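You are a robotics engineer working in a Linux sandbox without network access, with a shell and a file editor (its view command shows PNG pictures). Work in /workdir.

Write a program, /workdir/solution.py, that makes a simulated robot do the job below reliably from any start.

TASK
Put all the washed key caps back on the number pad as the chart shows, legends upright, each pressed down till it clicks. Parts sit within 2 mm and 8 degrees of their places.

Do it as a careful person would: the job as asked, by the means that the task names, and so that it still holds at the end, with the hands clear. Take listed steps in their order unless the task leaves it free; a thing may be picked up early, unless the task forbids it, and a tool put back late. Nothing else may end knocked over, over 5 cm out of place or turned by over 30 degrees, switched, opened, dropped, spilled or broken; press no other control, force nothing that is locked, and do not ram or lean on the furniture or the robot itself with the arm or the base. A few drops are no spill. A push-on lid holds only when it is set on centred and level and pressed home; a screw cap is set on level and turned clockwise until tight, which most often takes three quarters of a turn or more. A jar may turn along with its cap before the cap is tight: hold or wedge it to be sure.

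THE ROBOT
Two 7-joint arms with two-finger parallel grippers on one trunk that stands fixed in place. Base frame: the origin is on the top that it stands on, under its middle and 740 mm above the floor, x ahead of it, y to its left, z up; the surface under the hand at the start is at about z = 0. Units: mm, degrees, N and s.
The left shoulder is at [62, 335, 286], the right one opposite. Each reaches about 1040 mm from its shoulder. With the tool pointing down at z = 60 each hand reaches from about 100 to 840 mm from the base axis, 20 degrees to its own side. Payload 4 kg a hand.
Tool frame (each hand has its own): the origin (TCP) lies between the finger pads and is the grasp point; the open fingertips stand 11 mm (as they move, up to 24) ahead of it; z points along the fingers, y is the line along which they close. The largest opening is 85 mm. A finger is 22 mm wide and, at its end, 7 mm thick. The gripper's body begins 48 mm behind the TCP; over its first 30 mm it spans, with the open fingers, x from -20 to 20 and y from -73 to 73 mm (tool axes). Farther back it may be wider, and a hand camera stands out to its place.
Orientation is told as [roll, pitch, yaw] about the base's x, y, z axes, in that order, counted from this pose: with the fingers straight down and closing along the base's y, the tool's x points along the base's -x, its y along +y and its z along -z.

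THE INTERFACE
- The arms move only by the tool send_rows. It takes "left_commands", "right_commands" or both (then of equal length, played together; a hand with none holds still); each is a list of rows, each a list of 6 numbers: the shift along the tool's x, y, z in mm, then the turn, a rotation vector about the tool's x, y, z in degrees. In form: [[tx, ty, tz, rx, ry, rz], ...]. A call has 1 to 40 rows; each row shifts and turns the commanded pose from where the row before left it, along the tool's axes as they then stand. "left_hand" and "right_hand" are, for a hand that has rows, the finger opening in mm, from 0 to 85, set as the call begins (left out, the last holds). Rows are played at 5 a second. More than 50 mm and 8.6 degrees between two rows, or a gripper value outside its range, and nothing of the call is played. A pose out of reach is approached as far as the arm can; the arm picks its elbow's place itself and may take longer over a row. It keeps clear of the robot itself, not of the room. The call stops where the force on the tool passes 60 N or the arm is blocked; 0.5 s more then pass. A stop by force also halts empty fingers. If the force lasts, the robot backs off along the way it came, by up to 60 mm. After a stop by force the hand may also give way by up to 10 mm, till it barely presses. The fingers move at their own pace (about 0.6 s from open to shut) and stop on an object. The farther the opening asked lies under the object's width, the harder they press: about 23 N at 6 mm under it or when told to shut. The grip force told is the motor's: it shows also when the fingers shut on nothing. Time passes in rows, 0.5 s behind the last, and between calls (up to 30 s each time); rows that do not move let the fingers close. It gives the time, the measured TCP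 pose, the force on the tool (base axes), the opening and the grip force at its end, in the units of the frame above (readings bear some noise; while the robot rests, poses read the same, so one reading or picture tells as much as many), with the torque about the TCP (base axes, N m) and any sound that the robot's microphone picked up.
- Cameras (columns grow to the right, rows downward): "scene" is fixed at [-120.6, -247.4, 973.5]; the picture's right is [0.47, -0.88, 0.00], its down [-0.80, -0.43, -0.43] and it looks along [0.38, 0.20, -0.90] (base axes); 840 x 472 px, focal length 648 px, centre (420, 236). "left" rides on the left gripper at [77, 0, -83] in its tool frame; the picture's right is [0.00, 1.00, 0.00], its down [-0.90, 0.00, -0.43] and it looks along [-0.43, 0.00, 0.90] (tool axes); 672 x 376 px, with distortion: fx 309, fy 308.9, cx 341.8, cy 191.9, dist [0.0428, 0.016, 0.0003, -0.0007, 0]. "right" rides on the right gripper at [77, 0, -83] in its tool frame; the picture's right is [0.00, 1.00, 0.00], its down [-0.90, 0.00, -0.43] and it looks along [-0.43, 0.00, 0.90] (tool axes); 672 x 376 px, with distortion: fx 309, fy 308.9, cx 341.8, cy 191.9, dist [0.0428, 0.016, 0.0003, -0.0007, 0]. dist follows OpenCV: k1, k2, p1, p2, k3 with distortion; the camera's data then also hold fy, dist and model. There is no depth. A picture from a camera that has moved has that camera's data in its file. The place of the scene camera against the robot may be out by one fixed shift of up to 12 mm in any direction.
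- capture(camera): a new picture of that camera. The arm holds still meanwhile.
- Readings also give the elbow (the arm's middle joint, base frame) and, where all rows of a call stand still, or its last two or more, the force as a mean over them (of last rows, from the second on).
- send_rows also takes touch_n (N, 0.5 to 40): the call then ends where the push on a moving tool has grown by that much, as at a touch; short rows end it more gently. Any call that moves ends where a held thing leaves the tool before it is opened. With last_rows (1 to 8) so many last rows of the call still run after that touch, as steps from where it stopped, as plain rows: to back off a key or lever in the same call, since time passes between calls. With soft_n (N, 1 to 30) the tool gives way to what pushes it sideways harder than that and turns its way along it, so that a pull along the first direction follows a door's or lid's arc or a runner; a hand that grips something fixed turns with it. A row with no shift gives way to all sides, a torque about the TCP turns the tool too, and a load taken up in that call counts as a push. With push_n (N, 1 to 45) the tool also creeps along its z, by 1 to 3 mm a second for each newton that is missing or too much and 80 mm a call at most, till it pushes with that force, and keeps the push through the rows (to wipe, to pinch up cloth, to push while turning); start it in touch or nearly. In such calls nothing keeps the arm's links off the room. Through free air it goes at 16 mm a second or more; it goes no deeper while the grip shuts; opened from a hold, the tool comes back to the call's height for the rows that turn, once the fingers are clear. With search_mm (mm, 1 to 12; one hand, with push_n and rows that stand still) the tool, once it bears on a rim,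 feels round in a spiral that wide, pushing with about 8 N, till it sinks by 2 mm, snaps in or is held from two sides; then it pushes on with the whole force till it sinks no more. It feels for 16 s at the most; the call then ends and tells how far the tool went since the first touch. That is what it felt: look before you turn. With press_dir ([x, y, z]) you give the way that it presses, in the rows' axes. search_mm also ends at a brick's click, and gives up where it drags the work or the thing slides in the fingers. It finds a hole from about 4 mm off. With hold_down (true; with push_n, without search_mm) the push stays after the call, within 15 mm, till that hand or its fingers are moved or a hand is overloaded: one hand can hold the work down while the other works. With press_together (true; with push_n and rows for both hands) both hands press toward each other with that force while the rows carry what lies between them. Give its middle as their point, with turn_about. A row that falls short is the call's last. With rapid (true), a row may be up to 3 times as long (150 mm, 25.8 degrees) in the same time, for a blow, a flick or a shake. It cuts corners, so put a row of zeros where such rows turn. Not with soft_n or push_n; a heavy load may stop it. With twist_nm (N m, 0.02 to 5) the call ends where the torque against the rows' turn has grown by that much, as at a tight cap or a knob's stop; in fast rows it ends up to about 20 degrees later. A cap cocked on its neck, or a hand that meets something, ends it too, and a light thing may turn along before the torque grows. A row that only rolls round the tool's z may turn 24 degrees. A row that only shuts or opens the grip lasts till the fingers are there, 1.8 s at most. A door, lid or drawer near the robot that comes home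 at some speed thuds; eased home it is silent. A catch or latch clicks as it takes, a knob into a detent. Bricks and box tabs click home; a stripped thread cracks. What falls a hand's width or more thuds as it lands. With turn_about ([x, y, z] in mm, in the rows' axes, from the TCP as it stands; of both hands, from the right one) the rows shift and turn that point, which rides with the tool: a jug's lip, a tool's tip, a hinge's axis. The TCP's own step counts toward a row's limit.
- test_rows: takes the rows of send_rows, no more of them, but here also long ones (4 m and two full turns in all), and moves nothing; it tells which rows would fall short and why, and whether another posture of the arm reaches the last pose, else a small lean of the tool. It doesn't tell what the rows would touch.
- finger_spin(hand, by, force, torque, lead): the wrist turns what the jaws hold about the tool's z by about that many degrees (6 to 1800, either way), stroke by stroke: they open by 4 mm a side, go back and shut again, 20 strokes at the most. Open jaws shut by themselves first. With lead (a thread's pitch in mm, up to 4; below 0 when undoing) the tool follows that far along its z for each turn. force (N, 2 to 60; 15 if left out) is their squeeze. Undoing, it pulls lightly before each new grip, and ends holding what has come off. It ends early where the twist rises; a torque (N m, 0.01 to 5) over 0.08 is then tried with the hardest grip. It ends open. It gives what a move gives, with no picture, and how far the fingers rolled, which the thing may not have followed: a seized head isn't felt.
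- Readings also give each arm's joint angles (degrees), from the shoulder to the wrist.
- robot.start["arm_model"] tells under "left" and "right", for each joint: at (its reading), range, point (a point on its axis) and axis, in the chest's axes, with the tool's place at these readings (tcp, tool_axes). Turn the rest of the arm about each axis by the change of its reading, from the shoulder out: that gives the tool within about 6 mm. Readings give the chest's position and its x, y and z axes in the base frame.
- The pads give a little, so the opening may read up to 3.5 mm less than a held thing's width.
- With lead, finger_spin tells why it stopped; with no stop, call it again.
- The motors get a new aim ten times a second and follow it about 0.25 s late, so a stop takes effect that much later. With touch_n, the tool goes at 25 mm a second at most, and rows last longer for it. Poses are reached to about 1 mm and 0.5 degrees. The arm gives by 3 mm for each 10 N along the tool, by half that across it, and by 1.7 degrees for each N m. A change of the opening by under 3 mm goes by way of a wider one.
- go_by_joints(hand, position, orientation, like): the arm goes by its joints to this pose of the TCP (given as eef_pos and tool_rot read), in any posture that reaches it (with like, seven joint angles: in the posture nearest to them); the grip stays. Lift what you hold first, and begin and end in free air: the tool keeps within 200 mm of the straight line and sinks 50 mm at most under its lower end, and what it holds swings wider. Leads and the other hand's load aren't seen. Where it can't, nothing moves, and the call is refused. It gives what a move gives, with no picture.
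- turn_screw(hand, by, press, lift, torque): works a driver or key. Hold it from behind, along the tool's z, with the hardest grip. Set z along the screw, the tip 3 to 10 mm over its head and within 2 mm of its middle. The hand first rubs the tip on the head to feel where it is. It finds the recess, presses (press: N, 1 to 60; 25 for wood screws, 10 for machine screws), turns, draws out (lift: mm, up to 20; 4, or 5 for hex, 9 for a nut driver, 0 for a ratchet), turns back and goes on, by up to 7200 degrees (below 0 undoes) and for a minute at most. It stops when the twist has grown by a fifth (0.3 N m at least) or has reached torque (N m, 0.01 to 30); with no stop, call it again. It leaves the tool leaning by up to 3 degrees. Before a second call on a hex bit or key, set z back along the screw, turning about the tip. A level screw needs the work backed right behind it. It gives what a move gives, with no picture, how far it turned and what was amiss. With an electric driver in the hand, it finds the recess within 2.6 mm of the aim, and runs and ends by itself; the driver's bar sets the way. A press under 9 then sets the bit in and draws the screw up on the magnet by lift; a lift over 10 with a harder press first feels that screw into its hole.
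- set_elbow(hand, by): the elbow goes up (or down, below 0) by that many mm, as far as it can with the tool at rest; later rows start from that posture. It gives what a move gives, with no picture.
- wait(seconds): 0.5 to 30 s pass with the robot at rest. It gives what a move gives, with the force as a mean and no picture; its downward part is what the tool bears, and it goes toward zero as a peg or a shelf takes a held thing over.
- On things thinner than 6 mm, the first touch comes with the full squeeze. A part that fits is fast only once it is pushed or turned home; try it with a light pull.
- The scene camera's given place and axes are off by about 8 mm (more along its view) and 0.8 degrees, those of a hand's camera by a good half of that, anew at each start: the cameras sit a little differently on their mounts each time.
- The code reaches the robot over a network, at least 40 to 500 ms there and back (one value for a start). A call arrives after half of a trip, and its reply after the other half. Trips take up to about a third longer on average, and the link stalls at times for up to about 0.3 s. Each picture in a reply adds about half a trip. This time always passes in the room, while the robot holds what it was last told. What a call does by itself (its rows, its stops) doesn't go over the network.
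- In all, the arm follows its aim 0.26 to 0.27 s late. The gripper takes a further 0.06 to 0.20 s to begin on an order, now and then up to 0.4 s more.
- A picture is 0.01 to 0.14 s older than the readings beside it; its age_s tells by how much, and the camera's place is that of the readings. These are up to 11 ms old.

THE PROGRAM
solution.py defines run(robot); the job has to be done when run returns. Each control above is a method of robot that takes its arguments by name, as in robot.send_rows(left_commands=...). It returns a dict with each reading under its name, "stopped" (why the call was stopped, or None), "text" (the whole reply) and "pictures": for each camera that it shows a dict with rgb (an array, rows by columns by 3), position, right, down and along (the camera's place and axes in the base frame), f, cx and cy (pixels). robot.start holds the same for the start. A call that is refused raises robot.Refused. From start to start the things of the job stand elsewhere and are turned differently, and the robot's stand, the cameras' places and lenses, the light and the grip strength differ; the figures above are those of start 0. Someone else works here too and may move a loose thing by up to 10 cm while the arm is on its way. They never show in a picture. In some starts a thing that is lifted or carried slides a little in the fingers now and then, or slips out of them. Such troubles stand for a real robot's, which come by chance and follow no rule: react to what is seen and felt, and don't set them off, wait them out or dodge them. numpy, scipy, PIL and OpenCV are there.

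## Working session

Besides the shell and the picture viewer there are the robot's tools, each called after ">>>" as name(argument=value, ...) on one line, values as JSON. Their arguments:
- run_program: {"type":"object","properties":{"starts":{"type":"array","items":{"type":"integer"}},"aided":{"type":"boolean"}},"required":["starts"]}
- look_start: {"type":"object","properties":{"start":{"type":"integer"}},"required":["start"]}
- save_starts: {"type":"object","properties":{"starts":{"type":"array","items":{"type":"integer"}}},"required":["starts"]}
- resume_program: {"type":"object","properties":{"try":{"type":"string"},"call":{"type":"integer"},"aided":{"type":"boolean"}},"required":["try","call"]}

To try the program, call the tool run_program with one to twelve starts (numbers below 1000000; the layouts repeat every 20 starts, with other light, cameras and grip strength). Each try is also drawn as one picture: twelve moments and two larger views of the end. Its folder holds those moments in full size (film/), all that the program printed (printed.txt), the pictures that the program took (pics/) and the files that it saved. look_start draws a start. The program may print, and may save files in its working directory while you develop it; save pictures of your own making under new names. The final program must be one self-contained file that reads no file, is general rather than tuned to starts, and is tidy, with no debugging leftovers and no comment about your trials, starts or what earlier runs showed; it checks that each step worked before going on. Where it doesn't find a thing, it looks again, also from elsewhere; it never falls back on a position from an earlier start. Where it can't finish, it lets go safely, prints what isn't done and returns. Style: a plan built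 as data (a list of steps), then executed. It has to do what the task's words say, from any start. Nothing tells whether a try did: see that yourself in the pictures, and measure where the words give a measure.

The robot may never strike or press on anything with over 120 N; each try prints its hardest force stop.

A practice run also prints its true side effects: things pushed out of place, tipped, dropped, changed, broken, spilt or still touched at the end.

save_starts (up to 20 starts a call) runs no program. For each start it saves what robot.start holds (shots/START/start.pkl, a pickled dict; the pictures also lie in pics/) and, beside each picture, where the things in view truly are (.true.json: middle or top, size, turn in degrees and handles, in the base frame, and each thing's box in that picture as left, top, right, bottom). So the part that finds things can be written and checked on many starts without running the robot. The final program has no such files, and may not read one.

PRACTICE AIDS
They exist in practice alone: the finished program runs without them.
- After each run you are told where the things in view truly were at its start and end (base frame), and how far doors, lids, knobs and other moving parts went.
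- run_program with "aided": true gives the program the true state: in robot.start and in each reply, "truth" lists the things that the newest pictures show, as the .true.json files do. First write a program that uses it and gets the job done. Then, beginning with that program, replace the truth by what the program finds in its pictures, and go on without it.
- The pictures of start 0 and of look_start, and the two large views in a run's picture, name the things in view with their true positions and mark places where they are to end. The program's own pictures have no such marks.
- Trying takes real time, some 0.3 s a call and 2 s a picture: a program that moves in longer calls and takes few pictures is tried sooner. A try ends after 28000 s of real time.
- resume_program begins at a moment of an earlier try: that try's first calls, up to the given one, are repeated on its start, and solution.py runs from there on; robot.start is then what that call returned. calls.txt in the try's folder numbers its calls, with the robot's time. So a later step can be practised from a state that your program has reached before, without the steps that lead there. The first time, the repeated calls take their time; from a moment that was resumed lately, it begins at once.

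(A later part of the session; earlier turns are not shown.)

```bash
cd /workdir; cat parts/75_grip* parts/50_table* parts/55_pad*; cat ev.sh; cat mains/dev.py
```

```text
# ---------------------------------------------------------------- the grips

MOST_LEAN = 62
SEAT_HOVER = 23     # how high over its seat a stem waits while the camera looks
LEAST_DEPTH = 1.5   # a stem that is this far in drops into its seat when it is let go


@dataclass
class Grip:
    arm: Arm
    hold: np.ndarray    # the tool's pose in the cap's frame
    opening: float
    hover: float        # how far above it free air begins
    straight: bool      # whether the cap can go to its seat this way
    cost: float


@cache
def straight_holds():
    """Fingertip poses, in a cap's frame, that hold only the top of its sides, with their costs."""
    slide, depth = grid((0, -3, 3, -6, 6), (4.5, 3.5)).T
    return pose(TOOL_DOWN, np.outer(slide, X) + np.outer(CAP_TOP - depth, Z)), np.abs(slide) / 2.5 + 2 * (4.5 - depth)


@cache
def slanting_holds():
    """Fingertip poses, in a cap's frame, that hold its sides from any direction, with their costs."""
    lean, x, z = grid(np.arange(-180, 180, 7.5), range(-8, 9, 2), range(-4, 9, 2)).T
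    tips = pose(TOOL_DOWN @ turn(Y, lean), np.outer(x, X) + np.outer(z, Z))
    side = apply(inverse(tips), grid(np.arange(-8.5, 9), (0,), np.arange(SKIRT + 0.5, CAP_TOP)))
    area = np.sum((np.abs(side[..., 0]) < 11) & (side[..., 2] < 0), 1)
    return tips[area >= 25], 150 / area[area >= 25]


def layings(shape, holds, gap):
    """For each way to rest and each hold: the tool's pose over a surface at the origin, and a cost."""
    rests = shape.rests[(shape.height(shape.rests) < 12) & (shape.rests[:, 2, 2] > -0.5)]
    rests = pose(rests, np.outer(shape.height(rests), Z))[:, None]
    tools = rests @ holds
    lowest = apply(tools, grid((-11, 11), (-gap / 2 - 7, gap / 2 + 7), (tip_ahead(gap),)))[..., 2].min(-1)
    cost = 0.08 * tilt_of(rests) + (lean_of(tools) / 40) ** 2 + np.maximum(3 - lowest, 0) / 2
    camera_low = (tools[..., 2, 0] < -np.sin(np.radians(42)))
    return tools, np.where((lowest > 1.2) & (lean_of(tools) < MOST_LEAN) & ~camera_low, cost, np.inf)


def over_seat(pad, held, height=0.0):
    """The tool's pose that holds the cap's stem so high over its seat. A slight slant is left to the seat."""
    tool = pad.cap(held.name, CAP_TOP).pose @ inverse(held.pose)
    stem = apply(pad.pose, SEATS[held.name][None])[0]
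    return shifted(turned_towards(tool, tool[:3, 2], -Z, stem, 2.5), height * Z)


def find_grips(room, pad, cap, straight, boxes, furniture):
    """The grips on a cap that an arm can take."""
    tips, tip_costs = straight_holds() if straight else slanting_holds()
    for quarter, spare in itertools.product(range(4), (7, 4)):
        width = 2 * cap.shape.half[1 - quarter % 2]
        holds = pose(turn(Z, 90 * quarter)) @ tips @ pose(position=-tip_ahead(width - 2) * Z)
        lean = lean_of(cap.pose @ holds)
        costs = tip_costs + (lean / 40) ** 2 + (spare < 7) + 2 * (width > 20)
        if not straight:
            costs = costs + layings(cap.shape, holds, width + spare)[1].min(0)
        able = (lean < MOST_LEAN) & np.isfinite(costs)
        if not able.any():
            continue
        holds, costs = holds[able], costs[able]
        fingers = np.minimum(*(room.finger_room(cap.pose @ holds, gap, boxes, furniture) for gap in (width + spare, width)))
        holds, costs = holds[fingers > 0.8], (costs + np.maximum(3 - fingers, 0))[fingers > 0.8]
        for arm in room.arms if len(holds) else []:
            left, hovers = room.descent(arm, cap.pose @ holds, width + spare, boxes, furniture)
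            extra = 0       # for the part of the pad that the fingers will hide, and for the turn on the way there
            if straight:
                seats = np.array([over_seat(pad, replace(cap, pose=inverse(hold)), SEAT_HOVER) for hold in holds])
                left = np.minimum(left, room.ease(arm, seats, width))
                hidden = np.sum((seats[:, :2, 3] - pad.centre[:2]) * seats[:, :2, 0], 1)
                spin = np.abs(arm.kinematics.solve(seats)[0] - arm.kinematics.solve(cap.pose @ holds)[0]).max(1)
                extra = np.maximum(hidden - 10, 0) / 10 + spin / 200
            for hold, cost, space, hover in zip(holds, costs + extra, left, hovers):
                if space > 1.5 and arm.calibrated:
                    yield Grip(arm, hold, width + spare, hover, straight, cost + max(12 - space, 0) / 4)


def find_layings(room, arm, spots, opening, boxes):
    """Tool poses in which the arm can lay its cap on one of the spots, the best first, each with its hover."""
    tools, costs = layings(arm.load.shape, inverse(arm.load.pose)[None], opening)
    for tool in tools[np.argsort(costs[:, 0])[:np.isfinite(costs).sum()], 0]:
        spread = (pose(turn(Z, np.arange(0, 360, 15)), spots[:, None]) @ tool).reshape(-1, 4, 4)
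        left, hovers = room.descent(arm, spread, opening, boxes, FURNITURE)
        left = np.minimum(left, 10 * room.finger_room(spread, opening, boxes, FURNITURE))
        way = np.linalg.norm(spread[:, :3, 3] - arm.aim[:3, 3], axis=1) + turn_between(arm.aim, spread)
        for i in np.argsort(way / 100 + np.maximum(15 - left, 0) / 3 + np.repeat(np.arange(len(spots)), 24) / 4)[:60]:
            if left[i] > 1:
                yield spread[i], hovers[i]


# ---------------------------------------------------------------- the table

CELL = 2.0
ORIGIN = np.array([-60.0, -760.0])
CELLS = grid(range(380), range(700)).reshape(380, 700, 2) * CELL + ORIGIN
MAT_HEIGHT = 13.0


def at_height(cells, height):
    return np.concatenate([cells, np.full(cells.shape[:-1] + (1,), height)], -1)


def cell_values(plan, points):
    index = np.clip(np.rint((points[..., :2] - ORIGIN) / CELL), 0, np.subtract(plan.shape[:2], 1)).astype(int)
    return plan[index[..., 0], index[..., 1]]


def disc(radius):
    return cv2.getStructuringElement(cv2.MORPH_ELLIPSE, (2 * round(radius / CELL) + 1,) * 2)


def depth_inside(mask):
    return cv2.distanceTransform(np.uint8(mask), cv2.DIST_L2, 5) * CELL


def from_above(views, height, image_of, share, cells=CELLS):
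    """Lays a picture made from each view on the level plane at that height.

    Gives for each cell the value that this share of the views stay under, or NaN if none sees it.
    """
    points, layers = at_height(cells, height), []
    for view in views:
        layer = view.sample(points, np.float32(image_of(view)))
        layer[~view.overlooks(points)] = np.nan
        layers.append(layer)
    index = np.rint(np.maximum(np.isfinite(layers).sum(0) - 1, 0) * share).astype(int)
    return np.take_along_axis(np.sort(layers, 0), index[None], 0)[0]


def peaks(plan, radius, least):
    return (plan == cv2.dilate(plan, disc(radius))) & (plan > least)


def greenness(view):
    red, green, blue = cv2.split(cv2.GaussianBlur(view.rgb, None, 0.7) + 10)
    return np.log(green / np.maximum(red, 0.9 * blue))


def find_mats(views):
    """The green drying mats, and the places on them that lie farthest from holes and edges."""
    green = np.uint8(from_above(views, MAT_HEIGHT, greenness, 0.2) > 0.12)
    solid = cv2.morphologyEx(cv2.morphologyEx(green, cv2.MORPH_CLOSE, disc(8)), cv2.MORPH_OPEN, disc(22))
    count, labels = cv2.connectedComponents(solid)
    mats = []
    for label in range(1, count):
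        centre, size, angle = cv2.minAreaRect(np.float32(CELLS[labels == label]))
        half = np.array([size[0] + CELL, size[1] + CELL, MAT_HEIGHT]) / 2
        mats.append(Box(pose(turn(Z, angle), [*centre, MAT_HEIGHT / 2]), half))
    shade = from_above(views, MAT_HEIGHT, lambda view: view.gray / cv2.medianBlur(np.uint8(view.gray) | 1, 31), 0.3)
    room = cv2.GaussianBlur(depth_inside(green & solid & (shade > 0.62)), None, 1)
    return mats, at_height(CELLS[peaks(room, 16, 15)], MAT_HEIGHT)


def find_blobs(views, pad, cells=CELLS):
    """Places off the pad where the pictures show edges in more than one direction, as at a cap."""
    def cornerness(view):
        xx, xy, yy = view.slopes
        wanted = np.uint8((greenness(view) < 0.08) & (view.covered == 0))
        cv2.fillConvexPoly(wanted, view.outline(pad.corners()), 0)
        weight = cv2.erode(wanted, np.ones((3, 3))) * (xx + yy) / ((xx + yy) ** 2 + 0.045 ** 4)
        blur = 5 * view.focal[0] / max(view.eye[2] - 13, 130)
        xx, xy, yy = (cv2.GaussianBlur(part * weight, None, blur) for part in (xx, xy, yy))
        return (xx + yy) / 2 - np.hypot((xx - yy) / 2, xy)

    plan = cv2.GaussianBlur(np.nan_to_num(from_above(views, 13, cornerness, 0.6, cells)), None, 1)
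    found = peaks(plan, 10, 0.055)
    return at_height(cells[found], 13)[np.argsort(-plan[found])]


def find_floor(views, low_things):
    """The cells that bear the given low things, or the bare table round them: grained, but without edges."""
    def grain(view):
        tones = np.log(view.gray + 25)
        fine = cv2.GaussianBlur(tones, None, 1.0) - cv2.GaussianBlur(tones, None, 2.0)
        return cv2.GaussianBlur(np.abs(fine), None, 3)

    aside = np.min([thing.aside(at_height(CELLS, 0)) for thing in low_things], 0)
    ring = (aside > 15) & (aside < 60)
    edges = from_above(views, 0, lambda v: cv2.dilate(np.sqrt(v.slopes[0] + v.slopes[2]), np.ones((3, 3))), 0.6)
    grains = from_above(views, 0, grain, 0.5)
    glare = from_above(views, 0, lambda view: view.gray, 0.6) > 235
    bare = (edges < 0.018 + 1.2 * np.nanmedian(edges[ring])) & (glare | (grains > 0.4 * np.nanmedian(grains[ring])))
    _, labels = cv2.connectedComponents(cv2.morphologyEx(np.uint8(bare), cv2.MORPH_OPEN, disc(4)), connectivity=4)
    return np.isin(labels, labels[(aside < 20) & (labels > 0)]) | (aside < 14)


def without_specks(floor):
    """The floor with the gaps filled that caps and shadows leave in it."""
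    floor = cv2.morphologyEx(np.uint8(floor), cv2.MORPH_CLOSE, disc(6))
    _, gaps, sizes, _ = cv2.connectedComponentsWithStats(1 - floor, connectivity=4)
    return (floor > 0) | (sizes[gaps, cv2.CC_STAT_AREA] * CELL ** 2 < 6000)


def standing_free(floor, points):
    """For each point, the share of its surroundings that is floor."""
    ring = turn(Z, np.arange(0, 360, 15)) @ (30 * X)
    return cell_values(floor, points[..., None, :] + ring).mean(-1)


# ---------------------------------------------------------------- the pad

RIM = 5.9           # half the width of a seat's white rim
RIM_HEIGHT = 15.4   # the pad's frame lies on the rims, in the middle of the seats
SEATED = 1.7        # how high over the rims the middle of a cap lies once it has clicked
SEATS = {name: np.array([(key.column - 1.5) * PITCH, (2 - key.row) * PITCH, 0]) for name, key in KEYS.items()}
SHADES = {"cream": 1.0, "grey": 0.6, "blue": 0.2}


def rim_marks(view, placed, names, reach):
    """Measures those outer edges of the seats' rims that stand against the dark plate.

    Also tells which marks should have shown. There are twelve for each seat.
    """
    seat, side, step = grid(range(len(names)), range(4), (-3.5, 0, 3.5)).T
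    outward = np.array([X, Y, -X, -Y])[side.astype(int)]
    along = np.cross(Z, outward)
    local = np.array([SEATS[name] for name in names])[seat.astype(int)] + RIM * outward + step[:, None] * along
    points, outward, along = apply(placed, local), outward @ placed[:3, :3].T, along @ placed[:3, :3].T
    pixels, normals, steps, fall = edge_profiles(view, view.gray, points, outward, along, reach)
    offset, strength = peak_offsets(steps, fall)
    wanted = (np.sum((view.eye - points) * outward, 1) < 0) & view.clear(pixels)
    found = wanted & (strength > max(12, 0.3 * np.percentile(strength, 75)))
    return Marks(view, local, pixels + (offset - view.glow)[:, None] * normals, normals, 1.0 * found), wanted


@dataclass
class Pad:
    """The number pad, and the names of the caps that are on it."""
    pose: np.ndarray
    seated: list = field(default_factory=list)

    @property
    def centre(self):
        return self.pose[:3, 3]

    @property
    def free(self):
        return [name for name in KEYS if name not in self.seated]

    def cap(self, name, height=SEATED):
        """The cap on or over its seat."""
        return Cap(SHAPES[KEYS[name].shape], self.pose @ pose(position=SEATS[name] + height * Z), name)

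    def bears(self, cap):
        """Whether the cap sits the right way round in its own seat, clicked or not."""
        own = self.cap(cap.name, SEATED + 1)
        return np.linalg.norm(cap.centre - own.centre) < 3 and turn_between(cap.pose, own.pose) < 15

    def body(self, top=2.5):
        return box(self.pose, (-42.5, -52.5, -RIM_HEIGHT), (42.5, 61.5, top))

    def boxes(self):
        rims, lamp_bar = box(self.pose, (-35, -44, -5), (35, 44, 0)), box(self.pose, (-42.5, 49, -5), (42.5, 61.5, 2.5))
        return [self.body(-2.5), rims, lamp_bar] + [self.cap(name).box() for name in self.seated]

    def patterns(self):
        """How it looks from above, a pixel a mm, at the height of the rims and of the caps' tops."""
        local = np.stack(np.meshgrid(*[np.arange(-70, 70.1)] * 2), -1)
        plate = np.maximum(np.abs(local[..., 0]) - 40, np.abs(local[..., 1] - 4) - 56)
        rims, tops, keys = np.zeros((3, *plate.shape), np.float32)
        for name in self.free:
            rims += np.exp(-((np.abs(local - SEATS[name][:2]).max(-1) - 4.9) / 1.6) ** 2)
        for name in self.seated:
            cap, off = self.cap(name), local - SEATS[name][:2]
            ink = pixel_values(legends()[name], (off - cap.shape.face[0, 0, :2]) * [LEGEND_SCALE, -LEGEND_SCALE])
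            tops += np.all(np.abs(off) < cap.shape.top_half, -1) * (SHADES[KEYS[name].colour] + 0.6 * ink)
            keys += np.all(np.abs(off) < cap.shape.half + 0.5, -1)
        bare = (plate < 0) & (keys == 0)
        rims[(plate > 8) & (plate < 13)] = 0.1
        rims[bare] -= rims.sum() / bare.sum()
        tops[keys > 0] -= tops.sum() / max(keys.sum(), 1)
        share = len(self.seated) / len(KEYS)
        return [(RIM_HEIGHT, rims, 1 - share), (RIM_HEIGHT + SEATED + CAP_TOP, tops, share)]

    def sightings(self, view, radius):
        """For yaws all round: how well the picture shows the pad within the radius of where it was, and its pose."""
        cells = np.stack(np.meshgrid(*[np.arange(-radius - 70, radius + 70.1)] * 2), -1) + self.centre[:2]
        layers = []
        for height, pattern, weight in self.patterns():
            if weight:
                points = at_height(cells, height)
                plan = np.log(np.maximum(view.sample(points), 0) + 10)
                plan[~view.clear(view.project(points))] = np.median(plan)
                layers.append((plan, pattern, weight))
        found = []
        for yaw in range(0, 360, 3):
            spin = cv2.getRotationMatrix2D((70, 70), -yaw, 1)
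            scores = sum(weight * cv2.matchTemplate(plan, cv2.warpAffine(pattern, spin, (141, 141)), cv2.TM_CCOEFF_NORMED)
                         for plan, pattern, weight in layers)
            _, score, _, (i, j) = cv2.minMaxLoc(scores)
            found.append((score, pose(turn(Z, yaw), [*cells[j + 70, i + 70], RIM_HEIGHT])))
        return found

    def spot(self, view, radius):
        """The best of the sightings."""
        return max(self.sightings(view, radius), key=lambda sighting: sighting[0])

    def rim_marks(self, view, reach):
        view = view.behind(self.cap(name).corners(1.12) for name in self.seated)
        return rim_marks(view, self.pose, self.free, reach)

    def marks(self, view, reach):
        """Measures the free seats' rims, and the top edges and the legends of the seated caps."""
        found = [self.rim_marks(view, reach)[0]] if self.free else []
        for cap in map(self.cap, self.seated):
            edges = edge_marks(view, cap.shape, cap.pose, min(reach / 2, 1.5))
            edges.weights *= (edges.local[:, 2] > CAP_TOP - 0.5) * (0.1 if reach > 2 else 0.02)
            legend = legend_marks(view, cap.name, cap.pose)
            legend.weights *= 0.3
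            found += [replace(marks, local=marks.local + SEATS[cap.name] + SEATED * Z) for marks in (edges, legend)]
        return found

    def check(self, views):
        """For each seat that shows: whether it looks as it should, empty or with its cap on and upright."""
        out, good, wanted = {}, 0, 0
        for view in views if self.free else []:
            marks, shown = self.rim_marks(view, 1.5)
            good += ((np.abs(marks.misses(self.pose)) < 0.8) & (marks.weights > 0)).reshape(-1, 12).sum(1)
            wanted += shown.reshape(-1, 12).sum(1)
            out = {name: good[i] > 0.6 * wanted[i] for i, name in enumerate(self.free) if wanted[i] >= 3}
        for name in self.seated:
            match, shown = legend_matches(views, self.cap(name), [(name, 0)])
            if shown > 0.15:
                out[name] = match[0] > 0.6
        return out

    def track(self, views):
        """Fits the pose to the pictures, for the pad stands loose. Tells whether they bear it out."""
        for attempt in range(len(views) + 1):
            start = self.spot(views[attempt - 1], 30)[1] if attempt else self.pose
            start = shifted(start, (RIM_HEIGHT - start[2, 3]) * Z)
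            start = turned_towards(start, start[:3, 2], Z, start[:3, 3])
            placed = align(lambda placed, reach: [marks for view in views for marks in Pad(placed, self.seated).marks(view, reach)],
                           start, near_pose(start, (10, 10, 0.25, 0.02, 0.02, 10)), (4, 3, 2, 1.5, 1.5))
            right = list(Pad(placed, self.seated).check(views).values())
            if sum(right) >= max(5, 0.74 * len(right)):
                self.pose = placed
                return True
        return False


def calibrate_camera(views, pad):
    """From views all round the empty pad: its pose, the error in the camera's given place, and its glow."""
    seats = np.array(list(SEATS.values()))
    by_yaw = zip(*(pad.sightings(view, 35) for view in views))
    spotted = max(by_yaw, key=lambda sightings: sum(score for score, _ in sightings))
    guess = max(spotted, key=lambda found: found[0])[1]
    seen = np.array([view.project(apply(placed, seats)) for view, (_, placed) in zip(views, spotted)])

    def place(values):
        for view in views:
            view.pose = view.given @ twist(values[3:9])
        return guess @ pose(turn(Z, values[2]), [*values[:2], 0])

    def seat_errors(values):
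        placed = apply(place([*values, 0, 0, 0]), seats)
        return np.ravel([view.project(placed) for view in views] - seen)

    def rim_errors(values, found):
        placed = place(values)
        return [(marks.misses(placed) + values[9])[marks.weights > 0] for marks in found]

    values = np.append(least_squares(seat_errors, np.zeros(6), loss="soft_l1", f_scale=1.5).x, [0, 0, 0, 0])
    spread = np.array([30, 30, 30, 6, 6, 8, 1, 1, 1, 1])
    for reach in (5, 4, 3, 2, 1.5, 1.5):
        placed = place(values)
        found = [rim_marks(view, placed, list(KEYS), reach)[0] for view in views]
        values = least_squares(lambda v: np.concatenate(rim_errors(v, found) + [0.3 * v / spread]),
                               values, loss="soft_l1", f_scale=0.3).x
    for view in views:
        view.glow = values[9]
    agreeing = sum(np.sum(np.abs(errors) < 0.8) > 60 for errors in rim_errors(values, found))
    if agreeing < 4 or sum(Pad(place(values)).check(views).values()) < len(KEYS) - 2:
        raise Trouble("the pictures of the pad don't agree")
    return place(values), twist(values[3:9]), values[9]
#!/bin/bash
for r in "$@"; do echo; echo == $r; grep -E 'PRINT|REFUSED|identify|grip |survey |cal |Traceback|Error|STEP (go_on|set_down|put_back|reach_seat)' $r/log.txt | cut -c1-150 | awk '/is on\./{printf "%s%s ", $1,$3; next} /identify/{ if ($4!="None") next; if ($(NF-5)<0.5) {printf "x"; next}} /straight/{next} /SLANT/{printf "(slant %s) ",$6; next} / cal /{next} /go_on/{next} {print}' ; done

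import pickle, time, traceback, builtins, functools
np.set_printoptions(suppress=True,linewidth=250,precision=2)
KEPT=[]; _LOG=[]; _S={}
def log(*a):
    if not _LOG: _LOG.append(open('log.txt','w')); _LOG.append(time.time())
    builtins.print(f'[{time.time()-_LOG[1]:.0f}]',*a,file=_LOG[0],flush=True)
def pack(x):
    if isinstance(x,View): return ('view',{k:v for k,v in x.__dict__.items() if k in('given','pose','focal','centre','lens','glow','n','side')},cv2.imencode('.png',x.covered)[1])
    if isinstance(x,Cap): return ('cap',x.shape.name,x.pose,x.name,x.match,x.share,x.stem,x.score)
    if isinstance(x,Pad): return ('pad',x.pose.copy(),list(x.seated))
    if isinstance(x,(list,tuple)): return [pack(y) for y in x]
    return x
def keep(tag,*things): KEPT.append((tag,_S['spy'].n,*pack(things)))
def dump(): pickle.dump(KEPT,open('log.pkl','wb'))
class Spy:
    def __init__(s,robot): s._r=robot; s.start=robot.start; s.Refused=robot.Refused; s.n=0; s.seen=set()
    def __getattr__(s,name):
        f=getattr(s._r,name)
        def call(**k):
            t=time.time()
            try: r=f(**k)
            except s.Refused as e: log('  REFUSED',name,e); raise
            s.n+=1; s.last=r
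            if (name,tuple(sorted(r))) not in s.seen: s.seen.add((name,tuple(sorted(r)))); log('  keys',name,[x for x in r if not x.startswith(('left_','right_'))])
            if name!='capture':
                h=k.get('hand') or ('left' if 'left_commands' in k else 'right'); rows=k.get(h+'_commands')
                o=' '.join(f'{a[-4:]}={b:.3g}' for a,b in k.items() if a not in('hand','left_commands','right_commands','position','orientation','like'))
                txt=[l[:160] for l in r['text'].split('\n') if l and not any(l.startswith(x) for x in('left_','right_','chest','clock','left joints allow','right joints allow','stopped in row'))]
                dj=f" dj {np.abs(np.array(r[h+'_joint angles'])-k['like']).max():.0f}" if 'like' in k else ''
                st=r['stopped'] or ''; st='TOUCH' if 'changed by as much' in st else st[:200]
                log(f"  #{s.n} {name[:4]} {h[0]} {len(rows) if rows else ''} {o} t={r['clock']} {time.time()-t:.1f}s",np.array(r[h+'_eef_pos']),np.array(r[h+'_tool_rot']),'F',np.array(r[h+'_wrist_force']),'gap',r[h+'_finger_gap'],st,dj,'|'.join(txt)[:400])
            return r
        return call
def cs(c): return f"{c.name} {c.shape.name} {c.centre.round(1)} tilt {tilt_of(c.pose):.1f} m {c.match:.2f} sh {c.share:.2f} st {c.stem:.2f} sc {c.score:.1f}"
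def watch(owner,name,after=None,before=None):
    f=owner[name] if isinstance(owner,dict) else getattr(owner,name)
    @functools.wraps(f)
    def g(*a,**k):
        t=time.process_time(); b=before(*a,**k) if before else None
        r=f(*a,**k); _S['cpu']=time.process_time()-t; _S['b']=b
        if after: after(r,*a,**k)
        return r
    owner.__setitem__(name,g) if isinstance(owner,dict) else setattr(owner,name,g)
def delta(a,b,axes=np.eye(3)): return (untwist(pose(a[:3,:3]@b[:3,:3].T,a[:3,3]-b[:3,3]))@np.kron(np.eye(2),axes)).round(1)
def instrument():
    G=globals()
    def pr(*a): log('PRINT',*a); dump() if 'is on' in a[0] else builtins.print(*a)
    G['print']=pr
    watch(Arm,'look',lambda v,arm:v.__dict__.update(n=_S['spy'].n,side=arm.side))
    for n in 'draw_back find_pad feel_level calibrate survey examine pick lay insert press check_pad go_on reach_seat set_down put_back withdraw'.split():
        watch(Job,n,before=lambda j,*a,n=n:log('STEP',n,f'#{_S["spy"].n}',*[(x.place.round(),x.cap and x.cap.name) if isinstance(x,Errand) else x.side for x in a]) if not(n=='examine' and (a[0] not in j.errands or not j.pad.free)) else None)
    watch(Arm,'set_level',lambda r,arm,e:log(' level',arm.side,round(e,2)))
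    watch(G,'calibrate_camera',lambda r,v,p:(log(' cal',len(v),untwist(r[0]),untwist(r[1]),round(r[2],2)),keep('cal',v,r[0])))
    watch(Pad,'spot',lambda r,p,v,rad:log(' spot',rad,round(r[0],2),untwist(r[1]).round(1),f"{_S['cpu']:.1f}s") if rad!=35 or not _S.get('c') else None)
    def tr(r,p,vs):
        c=p.check(vs); log(' track',r,delta(p.pose,_S['b']),f'{sum(c.values())}/{len(c)}',[n for n in c if not c[n]],f"{_S['cpu']:.1f}s"); keep('track',vs,p,r)
    watch(Pad,'track',tr,lambda p,vs:p.pose.copy())
    watch(Job,'overview',lambda r,j:keep('survey',r,j.pad))
    watch(Job,'survey',lambda r,j:(log(' survey',len(j.mats),len(j.spots),[(*e.place[:2].astype(int).tolist(),round(float(standing_free(j.room.floor,e.place)),2)) for e in j.errands],f"{_S['cpu']:.1f}s"),keep('floor',np.packbits(j.room.floor),[e.place for e in j.errands],j.spots)))
    watch(Job,'identify',lambda r,j,e:(log(' identify',len(r[1]),cs(r[0]),f"{_S['cpu']:.1f}s"),keep('identify',r[1],r[0],e.place,j.pad)))
    watch(Job,'choose_grip',lambda g,j,e:g and log(' grip',g.arm.side,'straight' if g.straight else 'SLANT','lean',round(lean_of(e.cap.pose@g.hold)),'hold',g.hold[:3,3].round(1),'open',g.opening,'hover',g.hover,'cost',round(g.cost,1),'neighbours',[c.name for c in e.neighbours],f"{_S['cpu']:.1f}s"))
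    watch(G,'find_again',lambda r,v,c,a:log(' again',delta(r.pose,c.pose)),lambda v,c,a:keep('again',v,c))
    watch(G,'find_in_hand',lambda r,v,t,c:(log(' inhand',delta(r.pose,c.pose,t[:3,:3]),'held',(inverse(t)@r.pose)[:3,3].round(1),f"{_S['cpu']:.1f}s"),keep('held',r)),lambda v,t,c:keep('inhand',v,t,c))
    watch(G,'same_cap',before=lambda s,k:log('  seen',cs(s)))
    watch(Arm,'lower',lambda r,arm,tool,*a,**k:log(' lower',round(r,2),'miss',(arm.tool[:2,3]-tool[:2,3]).round(2)))
_run=run
def run(robot):
    _S['spy']=Spy(robot); instrument()
    try: _run(_S['spy'])
    except Exception: log(traceback.format_exc()); builtins.print(traceback.format_exc()[-600:])
    log('END cpu',round(time.process_time())); dump()
```

```bash
cd /workdir; ./ev.sh runs/017_start47 | cut -c1-200 | head -300; ls runs/017_start47
```

```text
== runs/017_start47
[124] STEP survey #54
[243]  survey 2 23 [(354, 258, 1.0), (356, 230, 1.0), (190, 198, 1.0), (152, 144, 1.0), (392, 120, 1.0), (162, 106, 1.0), (174, 64, 1.0), (132, 30, 1.
(slant 4) [335]0 [372]Del [407]8 [446]Back [465] PRINT Trouble in the step insert: the right arm stopped on its way (stopped (right hand): the held thing left the tool; the commanded pose is no
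x[506]- [526] PRINT Trouble in the step insert: the right arm stopped on its way (stopped (right hand): the held thing left the tool; the commanded pose is no
x[576]2 x[634]4 [666]9 [697]5 [732]* [767]+ [800]/ [821] PRINT Trouble in the step pick: the fingers didn't close on the cap.
[847]Enter [882]3 [922]1 x[943] PRINT The seat of Num Lock doesn't look right.
[943] PRINT The seat of 7 doesn't look right.
[943] PRINT The seat of 6 doesn't look right.
xxx[1003] STEP survey #525
[1075]  survey 2 22 [(158, 130, 1.0), (124, -62, 1.0), (56, -412, 0.75), (74, -26, 0.83), (136, -412, 0.75), (118, -416, 0.71), (338, 318, 0.62), (290
[1091]  identify 4 None square [157.1 134.5   9. ] tilt 180.0 m 0.00 sh 0.68 st 0.54 sc 16.8 3.3s
(slant 38) [1100]   REFUSED go_by_joints it found no way there; nothing moved
(slant 22) (slant 30) [1196]Num [1221]6 x[1261]  identify 4 None square [ 68.7 -25.6   8.8] tilt 96.8 m 0.00 sh 0.60 st 0.39 sc 13.7 2.1s
[1265] PRINT There is no room yet to grip the cap at hand.
xxxxxxxxxxxx[1491]  identify 4 None square [ 68.9 -25.7   8.8] tilt 96.8 m 0.00 sh 0.62 st 0.44 sc 14.6 2.3s
[1495] PRINT There is no room yet to grip the cap at hand.
[1503] STEP survey #803
[1567]  survey 2 21 [(68, -22, 0.75), (318, 544, 0.5), (180, 292, 0.67), (442, 166, 0.67), (470, 296, 0.54), (164, -454, 0.62), (174, 328, 0.75), (-22
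[1586]  identify 4 None square [ 68.7 -25.9   8.8] tilt 96.8 m 0.00 sh 0.65 st 0.46 sc 15.7 2.0s
[1589] PRINT There is no room yet to grip the cap at hand.
xxxxxxxxxxxxxxxxx[1884]  identify 4 None square [ 68.9 -25.2   8.8] tilt 96.8 m 0.00 sh 0.66 st 0.44 sc 16.3 1.7s
[1887] PRINT There is no room yet to grip the cap at hand.
[1895] STEP survey #1017
[1965]  survey 2 19 [(70, -24, 0.92), (222, -646, 0.58), (606, -262, 0.79), (456, 176, 0.75), (284, 590, 0.67), (346, -452, 0.62), (176, 320, 0.83), (
[1982]  identify 4 None square [ 68.5 -26.    8.8] tilt 96.8 m 0.00 sh 0.62 st 0.41 sc 14.5 2.2s
[1985] PRINT There is no room yet to grip the cap at hand.
xxxxxxxxxxxxxxxxxxxxxxxxxxxxxxxxxxxxxxxxxxxxxx[2805]  identify 2 None square [356.6 524.8  11.7] tilt 4.2 m 0.30 sh 0.50 st 0.00 sc -2.2 1.2s
xxxxxxxxxxx[2964]  identify 4 None square [ 68.7 -25.8   8.8] tilt 96.8 m 0.00 sh 0.65 st 0.45 sc 15.6 2.5s
[2968] PRINT There is no room yet to grip the cap at hand.
[2977] STEP survey #1563
[3053]  survey 2 21 [(72, -26, 1.0), (470, 586, 0.58), (152, 566, 0.58), (160, 536, 0.5), (346, -676, 0.62), (512, -220, 0.5), (228, -470, 0.62), (206
[3077]  identify 4 None square [ 68.5 -25.8   8.8] tilt 96.8 m 0.00 sh 0.62 st 0.42 sc 14.4 2.5s
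[3081] PRINT There is no room yet to grip the cap at hand.
xxxxxxxxxxxxxxxxxxxxxxxx[3426] PRINT Trouble in the step examine: no camera gets a view.
[3426] PRINT Trouble in the step examine: no camera gets a view.
[3426] PRINT Trouble in the step examine: no camera gets a view.
[3426] PRINT Trouble in the step examine: no camera gets a view.
[3426] PRINT Trouble in the step examine: no camera gets a view.
xxxxxxxxxxxxxxxxxxxxxxxxxxxxxxxxxxxx[3987]  identify 4 None square [ 68.7 -25.8   8.8] tilt 96.8 m 0.00 sh 0.63 st 0.44 sc 14.7 1.7s
[3990] PRINT There is no room yet to grip the cap at hand.
[3990] PRINT Trouble in the step examine: no camera gets a view.
[3998] STEP set_down #2118
[4000] PRINT Not on the pad: 7
calls.txt
film
film.png
log.pkl
log.txt
pics
printed.txt
solution.py
```

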